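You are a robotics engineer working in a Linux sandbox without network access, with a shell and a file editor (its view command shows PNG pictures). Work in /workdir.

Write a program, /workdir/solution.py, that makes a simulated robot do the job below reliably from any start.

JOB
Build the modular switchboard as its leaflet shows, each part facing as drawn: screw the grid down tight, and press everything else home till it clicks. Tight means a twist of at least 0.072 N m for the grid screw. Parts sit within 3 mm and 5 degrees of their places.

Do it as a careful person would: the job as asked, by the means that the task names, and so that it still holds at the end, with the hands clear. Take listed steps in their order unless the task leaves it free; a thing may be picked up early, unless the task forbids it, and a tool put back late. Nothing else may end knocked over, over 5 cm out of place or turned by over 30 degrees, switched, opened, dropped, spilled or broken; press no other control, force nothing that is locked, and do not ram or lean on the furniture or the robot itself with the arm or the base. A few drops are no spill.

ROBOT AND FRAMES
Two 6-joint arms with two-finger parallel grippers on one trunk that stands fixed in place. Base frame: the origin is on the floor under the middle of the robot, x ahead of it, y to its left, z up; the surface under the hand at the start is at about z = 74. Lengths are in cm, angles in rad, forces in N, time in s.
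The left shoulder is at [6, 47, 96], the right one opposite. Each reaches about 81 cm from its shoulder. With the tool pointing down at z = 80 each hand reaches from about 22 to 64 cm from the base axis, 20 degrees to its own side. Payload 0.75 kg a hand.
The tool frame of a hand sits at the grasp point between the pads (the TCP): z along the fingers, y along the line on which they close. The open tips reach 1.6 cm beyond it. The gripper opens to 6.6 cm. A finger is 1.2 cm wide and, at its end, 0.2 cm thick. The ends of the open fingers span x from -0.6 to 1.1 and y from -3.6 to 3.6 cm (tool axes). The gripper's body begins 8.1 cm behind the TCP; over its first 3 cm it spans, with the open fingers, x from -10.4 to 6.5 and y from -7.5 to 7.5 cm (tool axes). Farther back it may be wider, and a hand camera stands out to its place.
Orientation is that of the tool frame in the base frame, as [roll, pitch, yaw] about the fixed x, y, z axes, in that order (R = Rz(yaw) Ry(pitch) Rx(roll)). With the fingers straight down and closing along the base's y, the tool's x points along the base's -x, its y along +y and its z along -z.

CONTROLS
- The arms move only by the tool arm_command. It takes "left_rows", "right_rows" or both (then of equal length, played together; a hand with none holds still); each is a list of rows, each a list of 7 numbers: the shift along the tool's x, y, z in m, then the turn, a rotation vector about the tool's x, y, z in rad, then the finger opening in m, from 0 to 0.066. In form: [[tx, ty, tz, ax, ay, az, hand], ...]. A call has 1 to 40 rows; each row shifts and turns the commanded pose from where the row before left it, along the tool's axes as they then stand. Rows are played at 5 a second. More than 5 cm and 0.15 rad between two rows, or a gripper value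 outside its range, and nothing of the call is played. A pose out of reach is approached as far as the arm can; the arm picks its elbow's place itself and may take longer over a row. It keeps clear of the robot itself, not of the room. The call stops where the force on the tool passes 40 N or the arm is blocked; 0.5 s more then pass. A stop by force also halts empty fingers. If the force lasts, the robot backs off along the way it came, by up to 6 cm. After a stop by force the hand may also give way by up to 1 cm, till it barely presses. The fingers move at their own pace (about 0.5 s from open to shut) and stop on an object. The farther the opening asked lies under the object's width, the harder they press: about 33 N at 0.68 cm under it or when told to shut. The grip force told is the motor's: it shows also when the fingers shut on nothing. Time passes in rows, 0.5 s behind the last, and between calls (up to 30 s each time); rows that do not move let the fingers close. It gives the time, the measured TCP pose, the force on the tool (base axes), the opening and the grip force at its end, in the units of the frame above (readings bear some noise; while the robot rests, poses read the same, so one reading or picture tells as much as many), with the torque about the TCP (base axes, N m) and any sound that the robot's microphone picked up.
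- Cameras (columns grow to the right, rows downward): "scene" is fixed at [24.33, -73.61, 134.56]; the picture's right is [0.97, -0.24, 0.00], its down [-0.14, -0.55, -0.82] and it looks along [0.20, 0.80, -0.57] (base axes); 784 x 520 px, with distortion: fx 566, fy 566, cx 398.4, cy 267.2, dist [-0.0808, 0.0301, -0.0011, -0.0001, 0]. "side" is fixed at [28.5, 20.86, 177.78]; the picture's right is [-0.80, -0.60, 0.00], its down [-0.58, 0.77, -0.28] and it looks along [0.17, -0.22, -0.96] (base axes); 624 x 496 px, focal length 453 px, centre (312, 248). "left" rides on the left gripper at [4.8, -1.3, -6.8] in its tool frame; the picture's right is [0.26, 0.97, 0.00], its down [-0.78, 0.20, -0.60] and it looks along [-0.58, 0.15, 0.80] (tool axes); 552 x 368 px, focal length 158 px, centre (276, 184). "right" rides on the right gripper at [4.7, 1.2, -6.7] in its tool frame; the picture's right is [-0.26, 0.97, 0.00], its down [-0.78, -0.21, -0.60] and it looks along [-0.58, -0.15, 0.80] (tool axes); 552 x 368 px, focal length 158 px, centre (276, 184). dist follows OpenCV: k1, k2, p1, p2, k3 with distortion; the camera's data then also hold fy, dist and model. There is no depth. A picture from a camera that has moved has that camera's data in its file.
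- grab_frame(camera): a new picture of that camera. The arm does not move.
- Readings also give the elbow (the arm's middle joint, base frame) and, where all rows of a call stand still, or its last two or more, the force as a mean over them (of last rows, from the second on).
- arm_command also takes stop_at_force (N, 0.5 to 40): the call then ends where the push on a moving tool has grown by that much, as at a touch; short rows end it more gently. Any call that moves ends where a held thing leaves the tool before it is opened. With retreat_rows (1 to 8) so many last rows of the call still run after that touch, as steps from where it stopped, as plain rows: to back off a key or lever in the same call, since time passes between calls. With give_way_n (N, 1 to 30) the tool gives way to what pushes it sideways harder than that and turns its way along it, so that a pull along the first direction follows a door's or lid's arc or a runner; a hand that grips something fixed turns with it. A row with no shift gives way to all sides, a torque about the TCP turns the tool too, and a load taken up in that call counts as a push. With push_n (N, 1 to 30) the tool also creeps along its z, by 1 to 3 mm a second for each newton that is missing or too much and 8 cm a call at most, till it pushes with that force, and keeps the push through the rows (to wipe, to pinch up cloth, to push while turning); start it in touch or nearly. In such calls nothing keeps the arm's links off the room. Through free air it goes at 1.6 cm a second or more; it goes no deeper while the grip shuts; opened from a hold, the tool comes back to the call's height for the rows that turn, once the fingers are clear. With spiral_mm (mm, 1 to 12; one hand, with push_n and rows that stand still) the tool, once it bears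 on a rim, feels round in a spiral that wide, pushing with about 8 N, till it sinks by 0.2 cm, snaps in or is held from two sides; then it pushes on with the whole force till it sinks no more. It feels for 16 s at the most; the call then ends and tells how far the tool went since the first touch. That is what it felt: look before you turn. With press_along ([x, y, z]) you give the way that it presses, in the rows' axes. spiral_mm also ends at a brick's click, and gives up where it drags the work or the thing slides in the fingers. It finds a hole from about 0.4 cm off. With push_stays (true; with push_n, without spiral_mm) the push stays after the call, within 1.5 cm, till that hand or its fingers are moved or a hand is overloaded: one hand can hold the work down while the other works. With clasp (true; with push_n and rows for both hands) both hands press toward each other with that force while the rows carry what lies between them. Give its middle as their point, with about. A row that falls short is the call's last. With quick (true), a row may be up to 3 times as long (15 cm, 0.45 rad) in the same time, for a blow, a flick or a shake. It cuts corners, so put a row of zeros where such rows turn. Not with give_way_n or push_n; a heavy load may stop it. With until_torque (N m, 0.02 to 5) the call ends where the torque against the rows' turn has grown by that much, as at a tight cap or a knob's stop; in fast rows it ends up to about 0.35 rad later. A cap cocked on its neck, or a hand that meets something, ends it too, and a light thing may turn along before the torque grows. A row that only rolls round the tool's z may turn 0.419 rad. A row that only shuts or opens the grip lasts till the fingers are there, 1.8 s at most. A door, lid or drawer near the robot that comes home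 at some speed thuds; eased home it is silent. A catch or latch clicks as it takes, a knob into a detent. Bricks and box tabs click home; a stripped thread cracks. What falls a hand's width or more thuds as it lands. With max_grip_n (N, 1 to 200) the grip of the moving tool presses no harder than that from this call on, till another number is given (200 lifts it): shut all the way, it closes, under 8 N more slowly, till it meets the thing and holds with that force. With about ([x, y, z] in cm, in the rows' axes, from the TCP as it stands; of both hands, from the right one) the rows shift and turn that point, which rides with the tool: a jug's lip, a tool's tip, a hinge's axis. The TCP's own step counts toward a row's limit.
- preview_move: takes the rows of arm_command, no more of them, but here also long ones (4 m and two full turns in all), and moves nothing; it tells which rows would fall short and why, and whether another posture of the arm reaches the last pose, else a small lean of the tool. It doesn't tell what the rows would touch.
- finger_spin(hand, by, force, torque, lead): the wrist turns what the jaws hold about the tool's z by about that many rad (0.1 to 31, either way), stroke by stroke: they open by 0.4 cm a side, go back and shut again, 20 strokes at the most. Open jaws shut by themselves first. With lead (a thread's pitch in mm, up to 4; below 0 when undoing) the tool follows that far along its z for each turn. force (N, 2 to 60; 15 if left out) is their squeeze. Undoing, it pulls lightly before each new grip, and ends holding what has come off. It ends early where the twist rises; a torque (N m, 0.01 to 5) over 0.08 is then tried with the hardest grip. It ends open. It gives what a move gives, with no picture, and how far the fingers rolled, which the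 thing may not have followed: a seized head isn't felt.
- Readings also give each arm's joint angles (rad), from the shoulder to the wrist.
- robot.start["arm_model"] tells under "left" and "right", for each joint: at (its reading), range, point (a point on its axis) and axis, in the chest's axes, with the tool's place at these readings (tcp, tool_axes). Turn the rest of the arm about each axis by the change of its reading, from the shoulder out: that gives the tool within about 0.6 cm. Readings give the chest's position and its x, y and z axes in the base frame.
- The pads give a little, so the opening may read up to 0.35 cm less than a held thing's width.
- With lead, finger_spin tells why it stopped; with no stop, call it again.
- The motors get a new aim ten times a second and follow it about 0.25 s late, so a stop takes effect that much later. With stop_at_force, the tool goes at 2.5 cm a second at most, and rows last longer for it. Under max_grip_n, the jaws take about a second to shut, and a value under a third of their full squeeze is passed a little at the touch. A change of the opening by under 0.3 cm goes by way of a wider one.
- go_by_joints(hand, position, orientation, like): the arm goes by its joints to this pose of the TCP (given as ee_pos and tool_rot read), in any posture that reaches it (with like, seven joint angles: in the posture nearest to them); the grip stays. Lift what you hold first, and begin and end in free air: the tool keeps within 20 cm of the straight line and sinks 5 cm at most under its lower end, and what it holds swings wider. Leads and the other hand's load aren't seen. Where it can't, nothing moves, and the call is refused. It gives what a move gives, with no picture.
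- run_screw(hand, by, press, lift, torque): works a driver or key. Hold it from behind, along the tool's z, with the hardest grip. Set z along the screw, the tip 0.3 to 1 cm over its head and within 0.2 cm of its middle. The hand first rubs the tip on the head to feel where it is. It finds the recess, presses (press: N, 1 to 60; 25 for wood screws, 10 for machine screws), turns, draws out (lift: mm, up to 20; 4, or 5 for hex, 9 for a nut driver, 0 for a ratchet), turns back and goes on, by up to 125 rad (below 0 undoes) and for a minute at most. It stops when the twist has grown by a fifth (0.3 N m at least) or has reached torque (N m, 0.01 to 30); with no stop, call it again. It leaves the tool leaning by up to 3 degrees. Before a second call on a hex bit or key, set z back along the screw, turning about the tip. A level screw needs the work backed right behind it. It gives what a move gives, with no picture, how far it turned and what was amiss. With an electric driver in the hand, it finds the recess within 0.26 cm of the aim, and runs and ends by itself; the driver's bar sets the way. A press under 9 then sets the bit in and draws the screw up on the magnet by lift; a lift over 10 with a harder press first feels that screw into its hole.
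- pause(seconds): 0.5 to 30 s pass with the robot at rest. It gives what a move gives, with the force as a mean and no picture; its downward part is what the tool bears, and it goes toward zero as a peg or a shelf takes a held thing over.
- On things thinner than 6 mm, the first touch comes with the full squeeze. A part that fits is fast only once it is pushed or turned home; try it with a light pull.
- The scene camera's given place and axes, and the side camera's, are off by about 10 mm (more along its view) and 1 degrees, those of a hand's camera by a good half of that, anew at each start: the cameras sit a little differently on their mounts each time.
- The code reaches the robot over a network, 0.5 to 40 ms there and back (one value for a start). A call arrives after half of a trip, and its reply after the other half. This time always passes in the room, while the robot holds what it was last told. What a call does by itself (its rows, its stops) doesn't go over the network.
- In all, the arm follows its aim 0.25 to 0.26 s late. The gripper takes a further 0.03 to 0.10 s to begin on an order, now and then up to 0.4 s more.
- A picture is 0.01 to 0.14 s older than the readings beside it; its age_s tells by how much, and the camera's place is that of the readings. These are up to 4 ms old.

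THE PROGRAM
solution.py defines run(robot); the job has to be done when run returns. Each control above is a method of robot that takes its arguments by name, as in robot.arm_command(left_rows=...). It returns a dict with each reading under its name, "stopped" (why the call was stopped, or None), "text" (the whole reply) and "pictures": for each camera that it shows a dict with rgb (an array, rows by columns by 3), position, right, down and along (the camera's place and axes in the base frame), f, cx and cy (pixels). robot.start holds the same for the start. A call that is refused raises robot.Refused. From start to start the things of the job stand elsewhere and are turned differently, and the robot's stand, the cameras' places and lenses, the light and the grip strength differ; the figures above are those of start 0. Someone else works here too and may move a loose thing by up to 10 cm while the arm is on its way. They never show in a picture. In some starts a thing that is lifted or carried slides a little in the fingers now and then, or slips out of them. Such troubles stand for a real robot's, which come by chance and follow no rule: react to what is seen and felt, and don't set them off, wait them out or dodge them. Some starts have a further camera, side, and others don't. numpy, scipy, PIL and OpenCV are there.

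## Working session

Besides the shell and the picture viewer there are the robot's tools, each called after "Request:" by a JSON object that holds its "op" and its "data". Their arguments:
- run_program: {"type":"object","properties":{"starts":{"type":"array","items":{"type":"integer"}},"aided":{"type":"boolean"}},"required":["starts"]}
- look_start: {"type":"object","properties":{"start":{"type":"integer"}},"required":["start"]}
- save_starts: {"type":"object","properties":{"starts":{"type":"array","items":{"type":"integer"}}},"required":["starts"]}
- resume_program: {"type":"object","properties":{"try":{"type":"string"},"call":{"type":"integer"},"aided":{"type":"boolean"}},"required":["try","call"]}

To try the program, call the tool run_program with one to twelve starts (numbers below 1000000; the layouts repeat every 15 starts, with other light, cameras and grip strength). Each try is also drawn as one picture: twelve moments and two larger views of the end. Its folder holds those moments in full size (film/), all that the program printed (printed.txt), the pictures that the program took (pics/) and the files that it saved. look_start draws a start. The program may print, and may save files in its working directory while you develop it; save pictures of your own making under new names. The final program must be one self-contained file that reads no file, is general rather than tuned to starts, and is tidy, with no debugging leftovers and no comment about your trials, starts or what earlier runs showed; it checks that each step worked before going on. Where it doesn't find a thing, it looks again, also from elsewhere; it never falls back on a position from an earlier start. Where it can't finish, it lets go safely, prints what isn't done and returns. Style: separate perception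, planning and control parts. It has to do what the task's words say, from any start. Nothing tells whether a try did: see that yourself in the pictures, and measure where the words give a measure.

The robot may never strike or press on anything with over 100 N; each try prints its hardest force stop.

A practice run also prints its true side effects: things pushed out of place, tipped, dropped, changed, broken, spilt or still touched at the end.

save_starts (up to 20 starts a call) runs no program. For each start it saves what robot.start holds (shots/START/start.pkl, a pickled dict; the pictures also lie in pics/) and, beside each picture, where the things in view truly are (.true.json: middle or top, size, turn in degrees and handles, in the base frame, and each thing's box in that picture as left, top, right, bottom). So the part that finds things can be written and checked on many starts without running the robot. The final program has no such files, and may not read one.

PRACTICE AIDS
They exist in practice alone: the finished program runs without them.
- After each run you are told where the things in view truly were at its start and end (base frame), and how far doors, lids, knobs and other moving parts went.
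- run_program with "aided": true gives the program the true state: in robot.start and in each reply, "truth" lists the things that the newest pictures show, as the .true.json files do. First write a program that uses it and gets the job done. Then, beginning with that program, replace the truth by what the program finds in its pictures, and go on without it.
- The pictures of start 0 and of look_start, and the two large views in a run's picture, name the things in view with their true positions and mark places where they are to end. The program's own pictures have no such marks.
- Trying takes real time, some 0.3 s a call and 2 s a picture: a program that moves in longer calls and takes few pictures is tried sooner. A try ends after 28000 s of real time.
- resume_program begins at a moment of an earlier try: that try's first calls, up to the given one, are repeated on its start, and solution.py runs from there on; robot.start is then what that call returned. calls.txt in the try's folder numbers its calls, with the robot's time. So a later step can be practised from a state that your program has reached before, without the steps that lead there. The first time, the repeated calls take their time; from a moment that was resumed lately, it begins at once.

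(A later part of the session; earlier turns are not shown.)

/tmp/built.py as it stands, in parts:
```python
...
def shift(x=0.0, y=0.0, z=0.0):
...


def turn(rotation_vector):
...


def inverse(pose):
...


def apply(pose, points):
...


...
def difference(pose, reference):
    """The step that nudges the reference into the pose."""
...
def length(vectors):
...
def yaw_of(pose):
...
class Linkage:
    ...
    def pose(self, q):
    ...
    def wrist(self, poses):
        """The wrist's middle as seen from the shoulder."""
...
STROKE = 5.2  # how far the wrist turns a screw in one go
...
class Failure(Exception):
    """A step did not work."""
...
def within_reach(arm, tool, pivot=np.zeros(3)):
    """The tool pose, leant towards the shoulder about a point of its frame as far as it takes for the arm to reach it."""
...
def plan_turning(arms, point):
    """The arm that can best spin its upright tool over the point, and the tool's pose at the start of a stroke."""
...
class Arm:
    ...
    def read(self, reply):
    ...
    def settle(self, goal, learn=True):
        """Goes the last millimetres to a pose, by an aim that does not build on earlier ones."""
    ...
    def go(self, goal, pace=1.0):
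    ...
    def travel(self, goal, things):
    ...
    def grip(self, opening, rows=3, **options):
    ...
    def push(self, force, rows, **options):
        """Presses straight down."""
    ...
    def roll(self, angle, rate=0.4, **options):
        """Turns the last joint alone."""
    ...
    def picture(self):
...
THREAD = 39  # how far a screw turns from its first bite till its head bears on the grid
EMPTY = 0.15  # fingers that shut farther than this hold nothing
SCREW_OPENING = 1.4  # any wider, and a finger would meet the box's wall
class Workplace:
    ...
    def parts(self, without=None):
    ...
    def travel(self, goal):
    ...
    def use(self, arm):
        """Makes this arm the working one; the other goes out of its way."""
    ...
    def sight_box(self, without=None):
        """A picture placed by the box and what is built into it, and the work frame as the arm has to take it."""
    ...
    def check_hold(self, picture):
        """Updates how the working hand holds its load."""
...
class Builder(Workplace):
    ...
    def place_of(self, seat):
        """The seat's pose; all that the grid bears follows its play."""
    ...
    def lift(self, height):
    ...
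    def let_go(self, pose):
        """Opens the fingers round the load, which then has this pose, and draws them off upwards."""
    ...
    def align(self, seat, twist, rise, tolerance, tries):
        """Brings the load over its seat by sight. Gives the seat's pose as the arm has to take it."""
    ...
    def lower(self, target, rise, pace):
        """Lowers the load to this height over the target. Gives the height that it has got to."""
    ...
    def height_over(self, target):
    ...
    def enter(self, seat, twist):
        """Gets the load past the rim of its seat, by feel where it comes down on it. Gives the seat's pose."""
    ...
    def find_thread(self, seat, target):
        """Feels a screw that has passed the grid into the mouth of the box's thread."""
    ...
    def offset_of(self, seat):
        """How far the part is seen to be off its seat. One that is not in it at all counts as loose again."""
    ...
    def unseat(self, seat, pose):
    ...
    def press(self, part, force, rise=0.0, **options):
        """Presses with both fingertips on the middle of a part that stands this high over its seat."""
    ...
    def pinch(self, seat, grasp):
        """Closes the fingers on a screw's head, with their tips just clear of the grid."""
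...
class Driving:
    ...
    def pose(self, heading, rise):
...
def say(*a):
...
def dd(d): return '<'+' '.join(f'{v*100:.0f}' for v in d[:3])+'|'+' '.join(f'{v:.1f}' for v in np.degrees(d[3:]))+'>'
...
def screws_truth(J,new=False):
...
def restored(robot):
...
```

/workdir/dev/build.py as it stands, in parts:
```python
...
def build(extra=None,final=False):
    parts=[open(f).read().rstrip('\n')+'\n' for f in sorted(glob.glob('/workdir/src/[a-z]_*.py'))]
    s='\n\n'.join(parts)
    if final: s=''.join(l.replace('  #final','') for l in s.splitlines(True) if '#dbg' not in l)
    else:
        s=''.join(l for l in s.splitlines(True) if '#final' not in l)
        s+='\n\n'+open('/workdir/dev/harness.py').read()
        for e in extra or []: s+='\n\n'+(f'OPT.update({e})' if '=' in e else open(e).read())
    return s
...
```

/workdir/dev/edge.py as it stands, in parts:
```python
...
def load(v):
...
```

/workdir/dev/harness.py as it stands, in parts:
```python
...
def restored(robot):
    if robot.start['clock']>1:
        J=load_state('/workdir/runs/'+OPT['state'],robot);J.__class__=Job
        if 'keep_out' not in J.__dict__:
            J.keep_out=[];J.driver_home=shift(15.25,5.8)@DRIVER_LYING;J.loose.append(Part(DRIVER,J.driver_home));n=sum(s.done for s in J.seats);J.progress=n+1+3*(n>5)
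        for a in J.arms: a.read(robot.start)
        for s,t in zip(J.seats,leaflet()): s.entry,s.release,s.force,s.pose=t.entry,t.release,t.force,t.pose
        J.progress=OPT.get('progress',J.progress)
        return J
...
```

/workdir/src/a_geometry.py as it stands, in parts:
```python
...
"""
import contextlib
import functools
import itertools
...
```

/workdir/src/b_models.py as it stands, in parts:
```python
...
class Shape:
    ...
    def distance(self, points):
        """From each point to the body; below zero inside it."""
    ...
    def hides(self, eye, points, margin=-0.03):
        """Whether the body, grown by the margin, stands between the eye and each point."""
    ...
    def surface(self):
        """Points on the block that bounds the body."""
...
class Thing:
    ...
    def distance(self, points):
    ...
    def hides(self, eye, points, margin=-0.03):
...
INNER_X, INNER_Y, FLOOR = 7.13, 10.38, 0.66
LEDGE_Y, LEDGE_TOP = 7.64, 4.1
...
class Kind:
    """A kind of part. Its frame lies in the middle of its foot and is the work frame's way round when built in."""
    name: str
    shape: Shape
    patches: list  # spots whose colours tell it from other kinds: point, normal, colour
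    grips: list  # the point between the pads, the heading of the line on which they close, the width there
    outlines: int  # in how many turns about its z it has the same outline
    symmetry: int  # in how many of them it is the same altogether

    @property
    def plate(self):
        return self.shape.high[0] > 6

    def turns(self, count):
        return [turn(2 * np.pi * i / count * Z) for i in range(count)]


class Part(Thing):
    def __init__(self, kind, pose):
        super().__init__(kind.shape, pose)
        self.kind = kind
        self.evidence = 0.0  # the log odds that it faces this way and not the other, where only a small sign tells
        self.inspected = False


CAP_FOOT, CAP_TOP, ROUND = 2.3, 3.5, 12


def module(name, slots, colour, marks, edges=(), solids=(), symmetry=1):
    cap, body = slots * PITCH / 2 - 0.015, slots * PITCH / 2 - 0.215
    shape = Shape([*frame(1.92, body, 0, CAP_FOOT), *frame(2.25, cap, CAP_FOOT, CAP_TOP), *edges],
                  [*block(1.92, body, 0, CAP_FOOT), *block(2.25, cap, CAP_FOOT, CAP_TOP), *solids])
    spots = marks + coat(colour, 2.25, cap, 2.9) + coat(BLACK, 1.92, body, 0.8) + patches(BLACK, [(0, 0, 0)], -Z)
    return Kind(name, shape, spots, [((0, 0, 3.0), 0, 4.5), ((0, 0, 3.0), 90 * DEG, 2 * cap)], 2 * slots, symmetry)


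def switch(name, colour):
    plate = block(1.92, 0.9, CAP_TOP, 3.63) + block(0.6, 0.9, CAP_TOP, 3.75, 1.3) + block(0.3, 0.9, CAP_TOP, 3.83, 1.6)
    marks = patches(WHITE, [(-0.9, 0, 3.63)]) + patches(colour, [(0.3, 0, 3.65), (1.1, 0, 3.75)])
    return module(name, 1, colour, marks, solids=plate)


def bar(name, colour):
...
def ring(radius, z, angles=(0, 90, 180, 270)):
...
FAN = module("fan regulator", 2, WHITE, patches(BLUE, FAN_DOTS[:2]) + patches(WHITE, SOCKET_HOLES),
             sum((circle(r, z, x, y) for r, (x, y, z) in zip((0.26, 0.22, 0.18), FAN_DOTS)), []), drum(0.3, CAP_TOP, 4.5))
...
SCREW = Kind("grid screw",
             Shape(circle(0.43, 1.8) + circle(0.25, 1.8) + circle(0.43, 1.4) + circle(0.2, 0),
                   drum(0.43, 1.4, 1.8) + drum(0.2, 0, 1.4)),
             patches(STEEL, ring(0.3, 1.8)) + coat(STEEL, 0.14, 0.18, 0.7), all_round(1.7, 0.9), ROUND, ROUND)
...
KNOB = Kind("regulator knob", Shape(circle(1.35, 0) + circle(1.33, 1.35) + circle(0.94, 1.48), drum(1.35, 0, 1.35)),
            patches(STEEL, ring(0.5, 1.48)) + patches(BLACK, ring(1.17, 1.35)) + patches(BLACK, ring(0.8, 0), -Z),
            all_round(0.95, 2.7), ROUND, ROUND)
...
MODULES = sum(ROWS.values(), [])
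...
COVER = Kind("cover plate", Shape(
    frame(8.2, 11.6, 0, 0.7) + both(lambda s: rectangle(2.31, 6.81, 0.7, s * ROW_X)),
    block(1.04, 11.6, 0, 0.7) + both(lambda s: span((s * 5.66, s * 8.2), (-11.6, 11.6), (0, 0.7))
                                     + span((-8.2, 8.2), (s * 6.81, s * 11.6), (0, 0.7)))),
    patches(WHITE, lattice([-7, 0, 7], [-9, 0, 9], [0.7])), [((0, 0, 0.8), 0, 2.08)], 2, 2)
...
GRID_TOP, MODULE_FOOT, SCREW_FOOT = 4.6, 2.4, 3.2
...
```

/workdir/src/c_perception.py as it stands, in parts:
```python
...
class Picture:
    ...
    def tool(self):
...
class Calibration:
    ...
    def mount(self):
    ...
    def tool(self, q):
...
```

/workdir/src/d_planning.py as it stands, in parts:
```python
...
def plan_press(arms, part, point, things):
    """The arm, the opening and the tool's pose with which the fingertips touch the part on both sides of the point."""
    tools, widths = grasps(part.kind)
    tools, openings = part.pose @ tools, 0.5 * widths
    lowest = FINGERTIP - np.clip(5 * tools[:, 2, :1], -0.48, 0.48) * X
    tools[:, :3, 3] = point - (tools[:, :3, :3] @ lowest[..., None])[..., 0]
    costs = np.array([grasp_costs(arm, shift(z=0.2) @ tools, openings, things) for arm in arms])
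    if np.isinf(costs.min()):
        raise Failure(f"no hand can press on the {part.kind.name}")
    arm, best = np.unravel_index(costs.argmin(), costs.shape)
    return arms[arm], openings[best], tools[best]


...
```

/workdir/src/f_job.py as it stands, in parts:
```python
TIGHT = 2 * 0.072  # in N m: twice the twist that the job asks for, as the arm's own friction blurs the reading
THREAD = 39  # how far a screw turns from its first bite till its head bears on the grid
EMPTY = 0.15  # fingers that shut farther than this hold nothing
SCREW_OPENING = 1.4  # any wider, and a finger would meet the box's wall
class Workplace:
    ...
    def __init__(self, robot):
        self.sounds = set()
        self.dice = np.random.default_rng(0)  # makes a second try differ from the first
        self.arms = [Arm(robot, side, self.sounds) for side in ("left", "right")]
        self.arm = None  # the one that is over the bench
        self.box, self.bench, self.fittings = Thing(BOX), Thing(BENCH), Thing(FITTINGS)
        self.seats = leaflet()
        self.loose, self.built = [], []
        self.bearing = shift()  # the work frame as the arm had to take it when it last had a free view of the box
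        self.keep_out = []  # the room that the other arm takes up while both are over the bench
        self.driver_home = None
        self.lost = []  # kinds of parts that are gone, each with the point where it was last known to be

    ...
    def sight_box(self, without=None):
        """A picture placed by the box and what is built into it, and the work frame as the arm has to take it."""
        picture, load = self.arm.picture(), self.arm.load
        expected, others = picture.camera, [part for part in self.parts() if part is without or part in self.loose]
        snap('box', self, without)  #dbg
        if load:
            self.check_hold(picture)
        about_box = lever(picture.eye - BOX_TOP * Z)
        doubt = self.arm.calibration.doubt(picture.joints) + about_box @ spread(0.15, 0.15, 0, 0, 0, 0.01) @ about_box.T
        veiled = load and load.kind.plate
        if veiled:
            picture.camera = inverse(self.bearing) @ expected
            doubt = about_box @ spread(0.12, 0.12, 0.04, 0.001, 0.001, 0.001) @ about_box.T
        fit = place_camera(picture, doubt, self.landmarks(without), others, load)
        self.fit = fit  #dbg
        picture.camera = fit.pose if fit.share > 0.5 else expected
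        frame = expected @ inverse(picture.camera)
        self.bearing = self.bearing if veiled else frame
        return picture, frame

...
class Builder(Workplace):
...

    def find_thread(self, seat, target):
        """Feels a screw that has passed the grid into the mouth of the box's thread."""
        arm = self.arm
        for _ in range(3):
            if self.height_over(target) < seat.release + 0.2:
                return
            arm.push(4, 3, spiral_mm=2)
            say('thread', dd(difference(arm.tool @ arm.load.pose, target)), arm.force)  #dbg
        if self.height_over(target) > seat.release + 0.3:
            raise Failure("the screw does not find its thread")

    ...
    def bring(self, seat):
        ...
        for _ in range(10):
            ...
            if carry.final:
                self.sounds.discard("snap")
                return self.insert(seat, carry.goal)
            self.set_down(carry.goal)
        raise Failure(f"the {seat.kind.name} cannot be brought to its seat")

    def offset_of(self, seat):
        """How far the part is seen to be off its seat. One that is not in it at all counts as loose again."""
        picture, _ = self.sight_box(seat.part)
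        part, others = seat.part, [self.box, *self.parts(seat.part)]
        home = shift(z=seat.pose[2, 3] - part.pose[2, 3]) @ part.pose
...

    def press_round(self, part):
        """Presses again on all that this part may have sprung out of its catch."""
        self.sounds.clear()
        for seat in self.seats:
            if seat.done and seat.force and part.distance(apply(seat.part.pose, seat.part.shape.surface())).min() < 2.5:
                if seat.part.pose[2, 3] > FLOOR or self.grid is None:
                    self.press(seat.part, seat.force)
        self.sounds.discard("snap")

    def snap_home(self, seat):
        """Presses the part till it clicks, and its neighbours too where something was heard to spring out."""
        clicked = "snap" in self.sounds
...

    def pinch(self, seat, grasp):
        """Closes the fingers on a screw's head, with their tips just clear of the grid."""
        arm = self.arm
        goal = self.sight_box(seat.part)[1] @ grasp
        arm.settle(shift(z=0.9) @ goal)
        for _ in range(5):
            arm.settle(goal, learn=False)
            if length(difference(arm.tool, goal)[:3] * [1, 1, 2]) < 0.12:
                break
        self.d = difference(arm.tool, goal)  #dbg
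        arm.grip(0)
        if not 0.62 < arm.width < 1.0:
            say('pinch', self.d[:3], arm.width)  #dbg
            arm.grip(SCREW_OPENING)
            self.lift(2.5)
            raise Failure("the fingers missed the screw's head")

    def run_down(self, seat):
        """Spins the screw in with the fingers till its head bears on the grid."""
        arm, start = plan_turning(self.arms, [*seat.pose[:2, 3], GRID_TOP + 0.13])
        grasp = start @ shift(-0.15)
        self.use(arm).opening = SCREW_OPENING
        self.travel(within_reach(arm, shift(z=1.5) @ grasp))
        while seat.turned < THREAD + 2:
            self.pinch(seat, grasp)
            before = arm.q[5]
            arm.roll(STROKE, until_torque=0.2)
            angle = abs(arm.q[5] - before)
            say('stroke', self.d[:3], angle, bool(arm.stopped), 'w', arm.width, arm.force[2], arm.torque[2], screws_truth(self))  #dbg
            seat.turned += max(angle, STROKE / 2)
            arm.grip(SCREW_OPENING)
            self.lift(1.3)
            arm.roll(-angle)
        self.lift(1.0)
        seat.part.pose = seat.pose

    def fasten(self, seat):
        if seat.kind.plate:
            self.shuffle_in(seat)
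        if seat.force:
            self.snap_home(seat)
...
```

View /workdir/v/a.png

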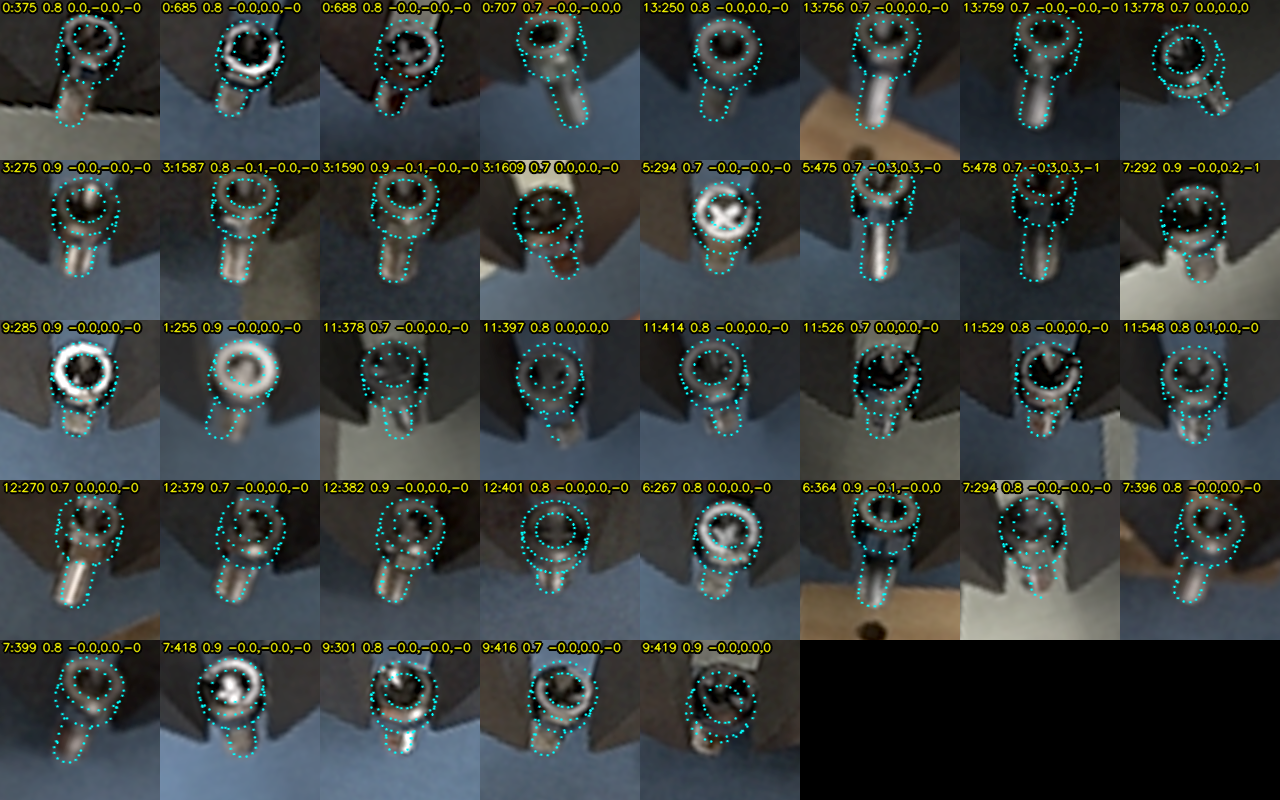

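```bash
cd /workdir && cat > /tmp/a.py <<'EOF'
from dev.ed import sub
sub('f','''THREAD = 39  # how far a screw turns from its first bite till its head bears on the grid
''','''THREAD = 43  # how far a screw may have to turn till its head bears on the grid
PECKS = [(0, 0, 0), *ring(0.11, 0, range(0, 360, 60)), *ring(0.22, 0, range(0, 360, 40))]  # where to feel for a hole
''')
sub('f','''        if load:
            self.check_hold(picture)
        about_box''','''        if load and load.kind is not SCREW:  # a screw cannot be told from the hole behind it
            self.check_hold(picture)
        about_box''')
sub('f','''    def find_thread(self, seat, target):
...
        self.built.append(seat.part)
''','''    def peck(self, target, rim, hover, spots):
        """Tries a screw's tip at spots round the target. Tells whether it has sunk into a hole with a rim this high."""
        arm = self.arm
        for i, spot in enumerate(spots):
            above = shift(*spot + hover * Z) @ target @ inverse(arm.load.pose)
            if i:
                arm.go(above, 0.1)
                for _ in range(2):
                    arm.settle(above, learn=False)
            if self.lower(shift(*spot) @ target, rim - 0.6, 0.06) < rim - 0.24:
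                return True
        return False

    def gauge(self, target, level):
        """Touches the grid beside its hole with the screw, which tells how far from the camera the tip is."""
        arm, beside = self.arm, shift(0.7) @ target
        arm.settle(shift(z=level + 0.42) @ beside @ inverse(arm.load.pose))
        excess = self.lower(beside, level - 0.5, 0.06) - level
        self.lift(0.5)
        ray = arm.load.pose[:3, 3] - arm.calibration.mount[:3, 3]
        arm.load.pose = shift(*-excess * ray / (arm.tool[2, :3] @ ray)) @ arm.load.pose

    def plant(self, seat, goal):
        """Feels a screw through the grid's hole and into the mouth of the box's thread."""
        arm, ledge = self.arm, LEDGE_TOP - SCREW_FOOT
        for attempt, count in enumerate((1, 7, 16, 16)):
            self.travel(within_reach(arm, shift(z=seat.entry + 2.5) @ goal @ inverse(arm.purchase)))
            self.check_hold(arm.picture())
            target = self.align(seat, shift(), seat.entry + 1.0, 0.15, 2)
            if attempt:
                self.gauge(target, seat.entry)
            target = self.align(seat, shift(), seat.entry + 0.42, 0.05, 3)
            if self.peck(target, seat.entry, seat.entry + 0.35, PECKS[:count]):
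                if self.peck(inverse(self.grid_play) @ target, ledge, ledge + 0.2, PECKS[:min(count, 7)]) or attempt > 1:
                    return
            self.lift(1.2)
        raise Failure("the screw does not go into its hole")

    def insert(self, seat, twist):
        """Sets the load into its seat, and presses it home if it can."""
        arm = self.arm
        clear = seat.entry + (2.0 if seat.kind in MODULES else 1.0)
        self.travel(within_reach(arm, shift(z=clear) @ self.place_of(seat) @ twist @ inverse(arm.load.pose)))
        self.align(seat, twist, clear, 0.15, 3)
        target = self.enter(seat, twist)
        if seat.kind in MODULES:
            target = shift(y=-0.08) @ target  # keeps its cap off the neighbour's
        if seat.kind is not COVER:
            self.lower(target, seat.release - 0.05, 0.1)
            for factor in (1, 1.8):
                if seat.force and "snap" not in self.sounds and (factor == 1 or self.height_over(target) > seat.release + 0.3):
                    arm.push(factor * seat.force, 6)
                    say('push', dd(difference(arm.tool @ arm.load.pose, target)), arm.force)  #dbg
''')
sub('f','''                self.sounds.discard("snap")
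                return self.insert(seat, carry.goal)
''','''                self.sounds.discard("snap")
                twist = turn(yaw_of(inverse(self.place_of(seat)) @ carry.goal) * Z)
                if seat.kind is SCREW:
                    self.plant(seat, carry.goal)
                else:
                    self.insert(seat, twist)
                seat.part = self.let_go(carry.goal if seat.kind is SCREW else self.place_of(seat) @ twist)
                return self.built.append(seat.part)
''')
sub('f','''    def pinch(self, seat, grasp):
...
        seat.part.pose = seat.pose
''','''    def pinch(self, seat, grasp):
        """Shuts the fingers over a screw. Gives the width of what they hold."""
        arm = self.arm
        goal = self.sight_box(seat.part)[1] @ grasp
        arm.settle(shift(z=0.9) @ goal)
        for _ in range(5):
            arm.settle(goal, learn=False)
            if length(difference(arm.tool, goal)[:3] * [1, 1, 2]) < 0.12:
                break
        self.d = difference(arm.tool, goal)  #dbg
        arm.grip(0)
        return arm.width

    def spin(self, seat, grasp):
        """Turns a screw with the fingers by one stroke of the wrist. Tells whether they have met its head."""
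        arm, angle = self.arm, 0
        met = 0.45 < self.pinch(seat, grasp) < 1.05
        if met:
            before = arm.q[5]
            arm.roll(STROKE, until_torque=0.2)
            angle = abs(arm.q[5] - before)
            seat.turned += max(angle, STROKE / 2) + STROKE * bool(arm.stopped and seat.turned > 0.7 * THREAD)
        say('stroke', self.d[:3], angle, bool(arm.stopped), 'w', arm.width, arm.force[2], arm.torque[2], screws_truth(self))  #dbg
        arm.grip(SCREW_OPENING)
        self.lift(1.3)
        arm.roll(-angle)
        return met

    def run_down(self, seat):
        """Spins the screw in till the fingers shut on nothing just over the place of its seated head."""
        arm, start = plan_turning(self.arms, [*seat.pose[:2, 3], GRID_TOP + 0.13])
        grasp, misses = start @ shift(-0.15), 0
        self.use(arm).opening = SCREW_OPENING
        self.travel(within_reach(arm, shift(z=1.8) @ grasp))
        for extra in range(0, 10, 2):
            while seat.turned < THREAD + extra * STROKE:
                misses += not self.spin(seat, grasp)
                if misses > 3 and not seat.turned:
                    self.unseat(seat, None)
                if misses > 3:
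                    raise Failure("the fingers miss the screw's head")
            proud = self.pinch(seat, shift(z=0.47) @ grasp) > 2 * EMPTY
            say('proud', arm.width, self.d[:3])  #dbg
            arm.grip(SCREW_OPENING)
            self.lift(1.0 if proud else 2.0)
            if not proud:
                seat.part.pose = seat.pose
                return
        seat.turned = 0
        self.unseat(seat, seat.part.pose)
''')
# ---- pressing
sub('f','''        self.sounds.clear()
        for seat in self.seats:
...
        self.sounds.discard("snap")
''','''        self.sounds.clear()
        for seat in self.seats:
            if seat.done and seat.force and part.distance(apply(seat.part.pose, seat.part.shape.surface())).min() < 2.5:
                top = apply(seat.part.pose, (seat.kind.shape.high[2] - 0.1) * Z)
                if not any(other.hides(top + 9 * Z, top[None]) for other in self.parts(seat.part) if other.kind in (KNOB,)):
                    if seat.part.pose[2, 3] > FLOOR or self.grid is None:
                        self.press(seat.part, seat.force)
        self.sounds.discard("snap")
''')
EOF
python3 - < /tmp/a.py; grep -h -B12 -A12 "pop" runs/051_*/say.txt | grep -vE " look | align " | cut -c1-140 | head -70
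```

```text
[707] at <7 2 7|-0.1 -0.0 -0.1> [-8.5 -5.5 1.2]
[710] held 56 66 <-3 -3 -4|-0.1 -0.4 0.0> w 2.6
[727] lower 0.3 <7 10 70|-0.0 -0.1 -0.0> [2.3 2.2 11.5]
[732] lower 0.3 <2 -5 17|-0.1 0.3 -0.1> [1.5 1.7 1.4]
[733] lower 0.15 <1 -5 13|-0.1 0.2 -0.1> [8.5 8.2 -1.5]
[734] ! w 2.6 heard: snap, pop
[734] push <9 -2 -25|0.3 -0.4 -0.1> [-0.2 -1.8 10. ]
[735] ! w 3.72 heard: snap
[738] offset [(46, 52), (43, 63), (29, 63)] <-3 2 -15|0.2 -0.2 0.0>
[745] press 7 <1 -4 -16|0.1 -0.3 0.0> [-2.3 -3.5 7.8]
[747] FAILURE no hand can press on the fan regulator
[748] offset [(47, 51), (42, 61), (26, 53)] <4 5 -10|0.1 0.2 -0.0>
[755] ! w 1.39 heard: pop
[755] press 7 <-3 6 -7|0.2 -0.0 0.1> [-4.9 -4.3 5.2]
[758] offset [(50, 62), (45, 61), (40, 60)] <3 10 2|-0.5 0.3 -0.0>
[765] press 7 <-9 2 -13|0.2 -0.1 -0.0> [-3.6 -2.8 6.7]
[767] FAILURE no hand can press on the fan regulator
[768] offset [(45, 50), (40, 61), (20, 53)] <6 8 -11|-0.2 0.4 -0.0>
[775] press 7 <-11 -7 -2|0.1 0.0 0.1> [-2.2 -1.7 5.6]
[778] offset [(50, 61), (39, 59), (38, 59)] <5 10 4|-0.5 0.3 0.0>
[785] press 11.9 <-2 -14 -6|-0.1 0.1 -0.0> [-2.4 -3.2 12.7]
[788] offset [(49, 63), (44, 61), (42, 61)] <4 10 2|-0.5 0.3 0.0>
[795] press 17.5 <6 -8 -5|0.4 -0.4 -0.1> [-8.5 -8.2 17.1]
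[798] offset [(48, 52), (43, 61), (44, 61)] <3 -0 -6|-0.1 0.3 -0.0>
[800] END clock 982.5 real 1299.47 cpu 85.0 MB 222
--
[738] SEAT 20 fit the regulator knob call 737 t 1019.3
[738] PLAN regulator knob [ 6.75 -31.55 -0. ] y0.0 t0.1 right 2.14 True tool [ 6.74 -31.53 2.13] y-60.0 t17.9 [3.37 -4.63 8.23] y60.1 t18.0
[743] confirm regulator knob 0.88 <-5 2 -0|0.0 -0.0 0.0> 0.0
[746] confirm regulator knob 0.91 <4 -6 1|0.0 -0.0 -0.0> 0.0
[748] at <1 6 2|0.1 0.0 0.1> [-4.5 -3.2 0.8]
[751] held 61 70 <-18 -0 -4|-0.0 -0.9 0.0> w 2.59
[763] lower 0.3 <1 -3 40|-0.0 -0.1 -0.0> [0.8 0.8 2.2]
[764] lower 0.15 <2 -2 7|-0.2 0.0 -0.1> [-5.2 -8.1 1.1]
[765] ! w 2.59 heard: snap, pop
[765] push <12 24 -10|0.7 -0.3 -0.1> [0.2 0.6 13. ]
[766] ! w 3.67 heard: snap
[769] offset [(47, 62), (40, 64), (28, 66)] <-1 4 -3|-0.1 0.2 0.0>
[778] press 7 <9 -2 -14|-0.1 -0.1 0.1> [-0.4 0.6 7.4]
[780] FAILURE no hand can press on the fan regulator
[781] offset [(33, 44), (27, 44), (23, 58)] <-3 -1 -11|0.3 -0.1 0.0>
[788] ! w 1.37 heard: pop
[788] press 7 <8 -11 -7|-0.3 -0.4 -0.1> [-0.1 0.4 9.8]
[791] offset [(49, 52), (44, 64), (39, 63)] <7 4 -5|0.1 0.4 -0.0>
[798] press 7 <8 0 -13|-0.2 -0.2 0.3> [0. -0.3 7.1]
[800] FAILURE no hand can press on the fan regulator
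[801] offset [(29, 44), (26, 44), (18, 59)] <-1 -1 -7|0.2 0.1 0.0>
[808] press 7 <13 -2 -6|-0.1 -0.5 -0.2> [-0.4 0.2 9.7]
[811] offset [(51, 63), (43, 64), (43, 64)] <4 -3 -3|0.4 0.2 -0.0>
[818] press 11.9 <-0 -9 -5|-0.4 -0.2 0.1> [-0.9 1.9 12.1]
[821] offset [(54, 64), (39, 64), (42, 63)] <4 -4 1|0.3 0.4 0.0>
[828] press 17.5 <8 -2 -10|-0.3 -0.5 0.1> [-2.8 4.7 18.9]
[829] ! w 1.37 heard: snap
[831] offset [(51, 63), (40, 63), (38, 62)] <2 -3 -3|0.4 0.1 0.0>
--
[244] confirm green earth bar 1.0 <-5 -0 1|0.1 -0.0 0.2> 0.0
[246] at <-4 8 -8|0.2 0.2 0.2> [-7.2 -4.1 1.5]
[249] held 72 85 <-22 6 -1|-0.2 1.2 -1.0> w 1.71
[270] lower 0.1 <2 10 28|0.3 -0.3 0.0> [-6.1 -6.4 2.2]
[271] lower 0.05 <2 7 23|0.1 -0.1 0.1> [-1.7 -1.2 1.3]
[272] ! w 1.71 heard: snap
[272] push <5 7 -1|0.2 -0.2 0.4> [-9.6 -11.9 14.5]
[273] ! w 2.8 heard: pop
[276] offset [(97, 99), (97, 99), (46, 93)] <-0 1 7|0.2 0.4 0.2>
[285] ! w 0.88 heard: snap
[285] press 10 <3 -12 6|-0.5 0.1 0.2> [-6. 6.6 12.5]
[288] offset [(79, 110), (57, 90), (43, 88)] <-5 4 8|-0.3 0.7 0.2>
[288] SEAT 3 fit the module grid call 287 t 442.1
[288] PLAN module grid [-3.98 27.91 2.26] y-0.1 t0.0 left 2.98 True tool [-3.98 29.31 3.51] y-90.1 t30.0 [0. 1.4 5.35] y-90.0 t30.0
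[291] bearing 234 316 [0.22 0.17 4.28] y0.3 t0.2
```

```bash
cd /workdir && grep -ho "heard: .*" runs/*/say.txt | sed 's/ stopped.*//' | cut -c1-40 | sort | uniq -c | sort -rn | head -12; for f in runs/0[3-5]*/say.txt; do awk -v f=$f '/SEAT/{s=$3" "$4" "$5" "$6" "$7} /heard:.*pop/{print f,s,$0}' $f; done | cut -c6-130 | head -40; echo; for f in runs/0[3-5]*/say.txt; do awk -v f=$f '/SEAT/{k=($0~/knob/)} k&&/heard|push|press /{printf "%s; ", $0} END{if(k)print " <-" f}' $f; done | sed 's/\[[0-9]*\] //g; s/! w [0-9.]* heard://g; s/|[^>]*>/>/g' | cut -c1-260
```

```text
     89 heard: snap
      4 heard: snap']
      4 heard: snap', 'stopped in row 2 (right h
      4 heard: pop
      3 heard: thud
      2 heard: snap, pop
      1 heard: pop, snap']
      1 heard: pop']
038_start2/say.txt 15 cover plate call 0 [39] ! w 1.94 the left tool went since the first touch: [0.02, 0.27, -0.24] heard: p
051_start10/say.txt 20 fit the regulator knob [734] ! w 2.6 heard: snap, pop
051_start10/say.txt 20 fit the regulator knob [755] ! w 1.39 heard: pop
051_start2/say.txt 20 fit the regulator knob [765] ! w 2.59 heard: snap, pop
051_start2/say.txt 20 fit the regulator knob [788] ! w 1.37 heard: pop
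051_start8/say.txt 2 fit the green earth [273] ! w 2.8 heard: pop

 snap; push <21 15 -19> [-1.8 -3.8 12.5];  snap;  <-runs/038_start2/say.txt
 <-runs/043_start2/say.txt
 snap, pop; push <9 -2 -25> [-0.2 -1.8 10. ];  snap; press 7 <1 -4 -16> [-2.3 -3.5 7.8]; FAILURE no hand can press on the fan regulator;  pop; press 7 <-3 6 -7> [-4.9 -4.3 5.2]; press 7 <-9 2 -13> [-3.6 -2.8 6.7]; FAILURE no hand can press on the fan regulator
 snap, pop; push <12 24 -10> [0.2 0.6 13. ];  snap; press 7 <9 -2 -14> [-0.4 0.6 7.4]; FAILURE no hand can press on the fan regulator;  pop; press 7 <8 -11 -7> [-0.1 0.4 9.8]; press 7 <8 0 -13> [0. -0.3 7.1]; FAILURE no hand can press on the fan regulator; pre
```

```bash
cd /workdir && grep -E "heard|press|push|SEAT|spiral" runs/038_start2/say.txt | cut -c1-200 | tail -14; grep "PLAN regul" runs/051_start10/say.txt; sed -n '733,737p' runs/051_start10/calls.txt | cut -c1-150
cat > dev/x_knob.py <<'EOF'
def experiment(robot):
    J=restored(robot);arm=min(J.arms,key=lambda a:abs(a.width-2.6));J.arm=arm;arm.opening=0;arm.aim=None;z0=arm.tool.copy()
    def st(tag,pic=False):
        t=''
        if pic:
            arm.picture();t=[(x['name'][:5],x['centre'],x.get('tilt'),x['yaw']) for x in robot.truth if 'regulator' in x['name']]
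        say(tag,dd(difference(arm.tool,z0)),arm.force,arm.reply.get('heard'),t)
    st('start',True)
    for f in (1,2,3,4,5,6,7,9,12,15):
        arm.push(f,4);st(f'push {f}',bool(arm.reply.get('heard')))
    for f in (12,9,7,5,3,1):
        arm.push(f,4);st(f'push {f}',bool(arm.reply.get('heard')))
    arm.grip(3.7,4);st('open',True)
    arm.grip(0,4);st('shut',True)
    for i in range(12):
        arm.go(shift(z=0.15*(i+1))@z0,0.1);st(f'pull {i}',bool(arm.reply.get('heard')))
EOF
python3 dev/build.py dev/x_knob.py "state='051_start10/state20.pkl'"
```

```text
[0] SEAT 15 cover plate call 0 t 739.8
[39] ! w 1.94 the left tool went since the first touch: [0.02, 0.27, -0.24] heard: pop
[39] spiral <7 20 79|-0.2 0.4 0.3> [-6.7 3. 6.2]
[51] ! w 0.99 heard: snap
[51] press 10 <-6 -4 23|-0.2 -0.0 0.2> [-5.3 4.6 11.3]
[61] press 17.0 <9 6 2|-0.2 -0.4 -0.0> [-3.4 4.6 17.4]
[71] press 25.0 <10 5 9|-0.3 -0.5 -0.1> [-6.9 7.8 25.9]
[74] SEAT 16 regulator knob call 73 t 831.9
[110] ! w 2.59 heard: snap
[110] push <21 15 -19|0.5 -0.4 0.3> [-1.8 -3.8 12.5]
[111] ! w 3.71 heard: snap
[698] PLAN regulator knob [13.46 -14. -0.02] y-3.0 t0.1 right 0.67 True tool [13.28 -14.28 2.06] y-123.0 t0.1 [3.37 -4.82 8.18] y-89.8 t0.0
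733 897.7 s arm_command
734 899.4 s arm_command
735 900.9 s arm_command
736 901.7 s go_by_joints
737 903.0 s arm_command
2665 lines
```

Request:
{"op": "resume_program", "data": {"try": "051_start10", "call": 733, "aided": true}}

```text
start 10: the program ran to its end; ended at 934 s after 36 calls; force stops 0; side effects: regulator knob is still touched; picture: runs/055_start10/film.png
truly, at the start (base frame, cm): grey module grid middle [36.2, 24.0, 77.6], turned -90.0 degrees; blue neutral bar middle [52.2, -23.5, 75.9], turned -90.0 degrees; green earth bar middle [57.2, -23.5, 75.9], turned -90.0 degrees; amber indicator module middle [37.9, -25.2, 76.9], turned 108.0 degrees; white rocker switch middle [32.8, -25.9, 76.9], turned 4.0 degrees; white rocker switch middle [40.0, -32.4, 76.9], turned -90.0 degrees; white rocker switch middle [42.5, -19.3, 76.9], turned 107.0 degrees; fan regulator middle [50.3, -39.0, 77.4], turned -120.0 degrees; red power switch middle [29.6, -19.6, 76.9], turned -55.0 degrees; socket module middle [46.9, -25.9, 76.9], turned 57.0 degrees; cream blank module middle [40.1, -36.3, 76.9], turned -90.0 degrees; white rocker switch middle [49.3, -33.4, 76.9], turned 92.0 degrees; grey bell push middle [28.3, -12.6, 76.9], turned -91.0 degrees; white cover plate middle [51.8, 24.0, 77.7], turned -90.0 degrees; black regulator knob middle [53.6, -17.0, 75.9], turned 178.0 degrees; wooden wall box middle [40.2, -3.0, 77.7], turned -90.0 degrees
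truly, at the end (base frame, cm): grey module grid middle [40.3, -3.0, 79.5], turned -90.0 degrees; blue neutral bar middle [43.3, -2.9, 76.5], turned 90.0 degrees; green earth bar middle [37.3, -2.9, 76.5], turned -89.0 degrees; amber indicator module middle [43.7, 2.6, 79.4], turned 90.0 degrees; white rocker switch middle [36.9, -6.3, 79.4], turned -90.0 degrees; white rocker switch middle [43.6, -4.1, 79.4], turned -90.0 degrees; white rocker switch middle [43.7, 0.4, 79.4], turned -90.0 degrees; fan regulator middle [43.8, -7.6, 82.1], turned -90.0 degrees; red power switch middle [37.0, 2.7, 79.4], turned -91.0 degrees; socket module middle [37.0, -0.7, 79.4], turned -91.0 degrees; cream blank module middle [37.0, -4.1, 79.4], turned -90.0 degrees; white rocker switch middle [43.6, -1.8, 79.4], turned -90.0 degrees; grey bell push middle [36.9, -8.6, 79.4], turned -90.0 degrees; white cover plate middle [40.3, -2.9, 80.6], turned 90.0 degrees; black regulator knob middle [43.8, -7.5, 84.1], turned -150.0 degrees; wooden wall box middle [40.3, -2.9, 77.7], turned -90.0 degrees
```

```bash
cd /workdir && cut -c1-200 runs/055_start10/say.txt
```

```text
[1] start <0 0 0|0.0 0.0 0.0> [8.1 8.9 -1.6] None [('fan r', [43.7, -7.3, 79.9], 0, -90.0), ('black', [43.7, -7.3, 82.2], 2, -150.0)]
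[2] push 1 <1 -0 -4|0.1 -0.1 -0.0> [7.4 7. -0.8] None
[3] push 2 <5 4 -18|0.3 -0.3 -0.0> [3.8 3. -0.7] None
[4] ! w 2.6 heard: snap
[5] push 3 <1 2 -36|0.5 -0.7 0.1> [0.5 0.1 10.6] snap [('fan r', [43.7, -7.3, 79.9], 0, -90.0), ('black', [43.7, -7.3, 81.8], 1, -150.0)]
[6] push 4 <1 2 -36|0.4 -0.7 0.2> [-0.2 -0.7 6.2] None
[7] ! w 2.6 heard: pop
[8] push 5 <3 6 -36|0.5 -0.9 0.2> [-1.8 -2.6 7.1] pop [('fan r', [43.7, -7.3, 79.9], 0, -90.0), ('black', [43.7, -7.2, 81.8], 1, -150.0)]
[9] push 6 <4 7 -37|0.5 -0.8 0.1> [-5.7 -6.3 7.6] None
[10] push 7 <4 7 -37|0.5 -0.8 0.1> [-5. -5.6 9.3] None
[11] push 9 <6 7 -39|0.7 -1.0 0.1> [-2.1 -2.7 14.1] None
[12] push 12 <5 9 -38|0.7 -1.0 0.1> [-3.3 -2.7 13.9] None
[13] push 15 <6 11 -41|0.7 -1.1 0.2> [-5.7 -4.4 17.6] None
[14] push 12 <6 12 -41|0.7 -1.1 0.3> [-6.6 -6.8 13. ] None
[15] push 9 <5 12 -41|0.7 -1.1 0.3> [-6.5 -6.3 10.5] None
[16] push 7 <4 12 -41|0.7 -1.1 0.3> [-5.1 -5.5 8. ] None
[17] push 5 <4 12 -40|0.7 -1.1 0.3> [-5.3 -5.9 6.5] None
[18] push 3 <4 12 -40|0.7 -1.0 0.3> [-4.6 -5.4 5.8] None
[19] push 1 <3 12 -40|0.7 -1.0 0.3> [-4.2 -4.3 3.8] None
[21] open <9 16 -41|0.8 -1.1 0.3> [1.1 1.6 1.2] None [('fan r', [43.8, -7.2, 79.8], 0, -90.0), ('black', [43.8, -7.2, 81.8], 0, -150.0)]
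[23] shut <4 22 -46|1.0 -1.1 0.4> [2. 3.4 6. ] None [('fan r', [43.8, -7.2, 79.8], 0, -90.0), ('black', [43.8, -7.2, 81.8], 0, -150.0)]
[25] pull 0 <-1 12 16|0.1 0.0 -0.1> [-6.9 -5.6 -1.3] None
[26] pull 1 <-4 11 30|0.1 0.1 0.1> [8.2 7.9 -3.9] None
[27] pull 2 <-6 2 33|-0.0 0.1 0.1> [5.1 5.3 -4.3] None
[28] pull 3 <1 4 46|-0.0 0.1 0.1> [1.1 1.7 -3.5] None
[29] pull 4 <-10 0 57|-0.0 0.1 0.1> [3.1 3.7 -4.3] None
[30] pull 5 <6 10 97|0.1 0.1 0.1> [-0.9 -0.3 -4. ] None
[31] pull 6 <7 11 100|0.1 0.1 0.1> [7.2 7.6 -1.9] None
[32] pull 7 <-1 3 103|-0.0 0.1 0.1> [8. 8.5 -2.8] None
[33] pull 8 <2 4 135|-0.2 -0.1 -0.3> [4.5 3.5 -3.1] None
[34] pull 9 <-5 0 135|0.1 0.1 -0.3> [8.3 8.5 -1.9] None
[35] pull 10 <-2 0 174|0.1 0.0 0.1> [-0.5 0.4 -3.4] None
[36] pull 11 <7 -6 178|-0.2 -0.2 0.2> [-6.3 -6.9 -0.1] None
[36] END clock 933.8 real 55.34 cpu 0.21 MB 93
```

```bash
cd /workdir && cat > /tmp/a.py <<'EOF'
from dev.ed import sub
sub('a','import contextlib\n','import collections\nimport contextlib\n')
sub('f','''        self.sounds = set()
''','''        self.sounds = collections.Counter()
''')
sub('f','''            for factor in (1, 1.8):
                if seat.force and "snap" not in self.sounds and (factor == 1 or self.height_over(target) > seat.release + 0.3):
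                    arm.push(factor * seat.force, 6)
''','''            for factor in (0.5, 1) if seat.kind is KNOB else (1, 1.8):
                if seat.force and self.sounds["snap"] == clicks and (factor <= 1 or self.height_over(target) > 0.45):
                    arm.push(factor * seat.force, 6)
''')
sub('f','''        arm = self.arm
        clear = seat.entry + (2.0''','''        arm, clicks = self.arm, self.sounds["snap"]
        clear = seat.entry + (2.0''')
sub('f','''                self.sounds.discard("snap")
                twist =''','''                twist =''')
sub('f','''    def press_round(self, part):
...
        if not clicked and length(offset[:3]) > 0.2:
            self.unseat(seat, pose)
''','''    @property
    def all_latched(self):
        """Whether one more catch has been heard to take than to spring open since the last part was made fast."""
        return self.sounds["snap"] > self.sounds["pop"]

    def press_round(self, latest):
        """Presses on all that may have sprung out of its catch, the nearest first, till that has clicked again.

        The knob is left out, as a push on it unlatches the regulator that bears it.
        """
        seats = [seat for seat in self.seats if seat.part and seat.force and seat.kind is not KNOB
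                 and (seat.pose[2, 3] > FLOOR or self.grid is None)]
        seats.sort(key=lambda seat: length(seat.pose[:2, 3] - latest.pose[:2, 3]))
        for factor, seat in [(1, seats[0]), *((1.6, seat) for seat in seats)]:
            if not self.all_latched:
                self.press(seat.part, factor * seat.force)

    def snap_home(self, seat):
        """Presses the part till it clicks, and then whatever was heard to spring out meanwhile."""
        for factor in (1, 1.7, 2.5):
            if self.all_latched or self.sounds["snap"] and seat.kind is KNOB:
                break
            pose, offset = self.offset_of(seat)
            if offset[2] > seat.entry - 0.15 or factor > 1 and offset[2] > 1.0:
                self.unseat(seat, pose)
            self.press(seat.part, factor * seat.force, max(offset[2] - 0.2, 0))
        if self.sounds["pop"]:
            self.press_round(seat)
        pose, offset = self.offset_of(seat)
        if length(offset[:3]) > (0.6 if self.all_latched else 0.2):
            self.unseat(seat, pose)
        self.sounds.clear()
''')
sub('d','''    tools, openings = part.pose @ tools, 0.5 * widths
''','''    tools, openings = part.pose @ tools, (0.78 if part.kind is FAN else 0.5) * widths
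''')
s=open('dev/harness.py').read()
s=s.replace("        for a in J.arms: a.read(robot.start)\n","        J.__dict__.setdefault('dice',np.random.default_rng(0));J.sounds=collections.Counter()\n        for a in J.arms: a.read(robot.start);a.sounds=J.sounds\n")
open('dev/harness.py','w').write(s)
EOF
python3 - < /tmp/a.py
cat > dev/x_knob.py <<'EOF'
def experiment(robot):
    J=restored(robot);arm=min(J.arms,key=lambda a:abs(a.width-2.6));J.arm=arm;arm.opening=0;arm.aim=None;z0=arm.tool.copy()
    for a in J.arms: a.aim=None
    def st(tag,pic=False):
        t=''
        if pic:
            arm.picture();t=[(x['name'][:5],x['centre'],x.get('tilt'),x['yaw']) for x in robot.truth if 'regulator' in x['name']]
        say(tag,dd(difference(arm.tool,z0)),arm.force,t)
    seat=J.seats[-1];part=next(p for p in J.loose if p.kind is KNOB);J.loose.remove(part);arm.load=part
    for f in OPT.get('forces',(3.5,7)): arm.push(f,6);st(f'push {f}')
    seat.part=J.let_go(J.place_of(seat));J.built.append(seat.part)
    if OPT.get('again'): J.press(part,7)
    say(J.sounds)
    J.snap_home(seat)
    J.use(arm).opening=3.7;J.travel(shift(z=1.5)@z0);arm.go(shift(z=-.2)@z0,.2);arm.settle(shift(z=-.2)@z0)
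    arm.grip(0,4);st('shut',True)
    for i in range(12):
        arm.go(shift(z=0.25*(i+1))@z0,0.1);st(f'pull {i}',bool(arm.reply.get('heard')))
        if arm.reply.get('heard'): break
    J.lift(1);st('end',True)
EOF
python3 dev/build.py dev/x_knob.py "state='051_start10/state20.pkl'" again=1
```

```text
2677 lines
```

Request:
{"op": "resume_program", "data": {"try": "051_start10", "call": 733, "aided": true}}

```text
start 10: the program ran to its end; ended at 954 s after 44 calls; force stops 0; side effects: regulator knob is still touched; picture: runs/056_start10/film.png
truly, at the start (base frame, cm): grey module grid middle [36.2, 24.0, 77.6], turned -90.0 degrees; blue neutral bar middle [52.2, -23.5, 75.9], turned -90.0 degrees; green earth bar middle [57.2, -23.5, 75.9], turned -90.0 degrees; amber indicator module middle [37.9, -25.2, 76.9], turned 108.0 degrees; white rocker switch middle [32.8, -25.9, 76.9], turned 4.0 degrees; white rocker switch middle [40.0, -32.4, 76.9], turned -90.0 degrees; white rocker switch middle [42.5, -19.3, 76.9], turned 107.0 degrees; fan regulator middle [50.3, -39.0, 77.4], turned -120.0 degrees; red power switch middle [29.6, -19.6, 76.9], turned -55.0 degrees; socket module middle [46.9, -25.9, 76.9], turned 57.0 degrees; cream blank module middle [40.1, -36.3, 76.9], turned -90.0 degrees; white rocker switch middle [49.3, -33.4, 76.9], turned 92.0 degrees; grey bell push middle [28.3, -12.6, 76.9], turned -91.0 degrees; white cover plate middle [51.8, 24.0, 77.7], turned -90.0 degrees; black regulator knob middle [53.6, -17.0, 75.9], turned 178.0 degrees; wooden wall box middle [40.2, -3.0, 77.7], turned -90.0 degrees
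truly, at the end (base frame, cm): grey module grid middle [40.3, -2.8, 79.5], turned -90.0 degrees; blue neutral bar middle [43.3, -2.9, 76.5], turned 90.0 degrees; amber indicator module middle [43.7, 2.8, 79.4], turned 90.0 degrees; white rocker switch middle [37.0, -6.2, 79.4], turned -90.0 degrees; white rocker switch middle [43.7, -4.0, 79.4], turned -90.0 degrees; white rocker switch middle [43.7, 0.5, 79.4], turned -90.0 degrees; fan regulator middle [43.8, -7.3, 84.4], turned -90.0 degrees; red power switch middle [37.0, 2.8, 79.4], turned -91.0 degrees; socket module middle [37.0, -0.6, 79.4], turned -90.0 degrees; cream blank module middle [37.0, -4.0, 79.4], turned -90.0 degrees; white rocker switch middle [43.7, -1.7, 79.4], turned -90.0 degrees; grey bell push middle [37.0, -8.5, 79.4], turned -90.0 degrees; white cover plate middle [40.3, -2.9, 80.6], turned 90.0 degrees; black regulator knob middle [43.8, -7.3, 86.4], turned -150.0 degrees; wooden wall box middle [40.3, -2.9, 77.7], turned -90.0 degrees; blue kit board middle [44.7, -3.5, 75.9], turned -90.0 degrees
```

```bash
cd /workdir && cut -c1-200 runs/056_start10/say.txt
```

```text
[1] ! w 2.6 heard: snap
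[1] push 3.5 <3 3 -37|0.3 -0.5 0.1> [0.9 -0.3 8.5]
[2] ! w 2.6 heard: pop
[2] push 7 <6 7 -37|0.5 -0.7 0.1> [-0.8 -2.6 9.9]
[12] press 7 <5 -12 -6|-0.2 -0.2 -0.0> [1.5 1.1 8.7]
[14] Counter({'snap': 1, 'pop': 1})
[21] ! w 3.45 heard: snap
[21] press 7 <-3 1 -2|-0.2 0.1 -0.2> [-6.3 -5.4 9.3]
[24] offset [(45, 52), (42, 63), (32, 63)] <-0 -0 -4|-0.0 0.1 0.0>
[29] ! w 2.6 heard: pop
[30] shut <4 8 -10|0.1 0.1 -0.1> [0.3 0.5 3.3] [('fan r', [43.7, -7.3, 79.8], 0, -90.0), ('black', [43.7, -7.3, 81.8], 0, -150.0)]
[31] pull 0 <5 -1 14|-0.2 -0.1 -0.1> [5.8 6.7 -3.9]
[32] pull 1 <-8 -2 44|-0.1 0.1 0.0> [3. 3.5 -2.3]
[33] pull 2 <1 5 87|-0.0 0.2 -0.1> [2.7 1.6 -3.7]
[34] pull 3 <-0 -2 96|-0.1 -0.1 0.1> [8.3 8.7 -2.4]
[35] pull 4 <-2 6 131|0.2 0.0 -0.1> [0. 0. -3.5]
[36] pull 5 <-0 1 151|0.0 -0.2 0.0> [1.5 1.9 -5. ]
[37] pull 6 <4 5 178|0.2 -0.0 0.1> [0. -0.3 -3.5]
[38] pull 7 <6 2 189|0.0 -0.2 0.2> [0.7 2.3 -5.4]
[39] pull 8 <9 5 230|0.3 -0.2 -0.0> [0.7 0.7 -4.1]
[40] pull 9 <10 -3 281|0.2 -0.4 0.0> [-0.2 -0.6 -3.2]
[41] pull 10 <7 3 286|0.2 -0.2 -0.1> [-4.7 -4.9 0.4]
[42] pull 11 <8 1 332|0.4 -0.4 0.3> [0.5 1. -3.6]
[44] end <7 4 445|0.4 -0.3 0.3> [1.2 -0.5 -4.6] [('fan r', [43.8, -7.3, 84.4], 0, -90.0), ('black', [43.8, -7.3, 86.4], 0, -150.0)]
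[44] END clock 954.2 real 50.88 cpu 2.13 MB 133
```

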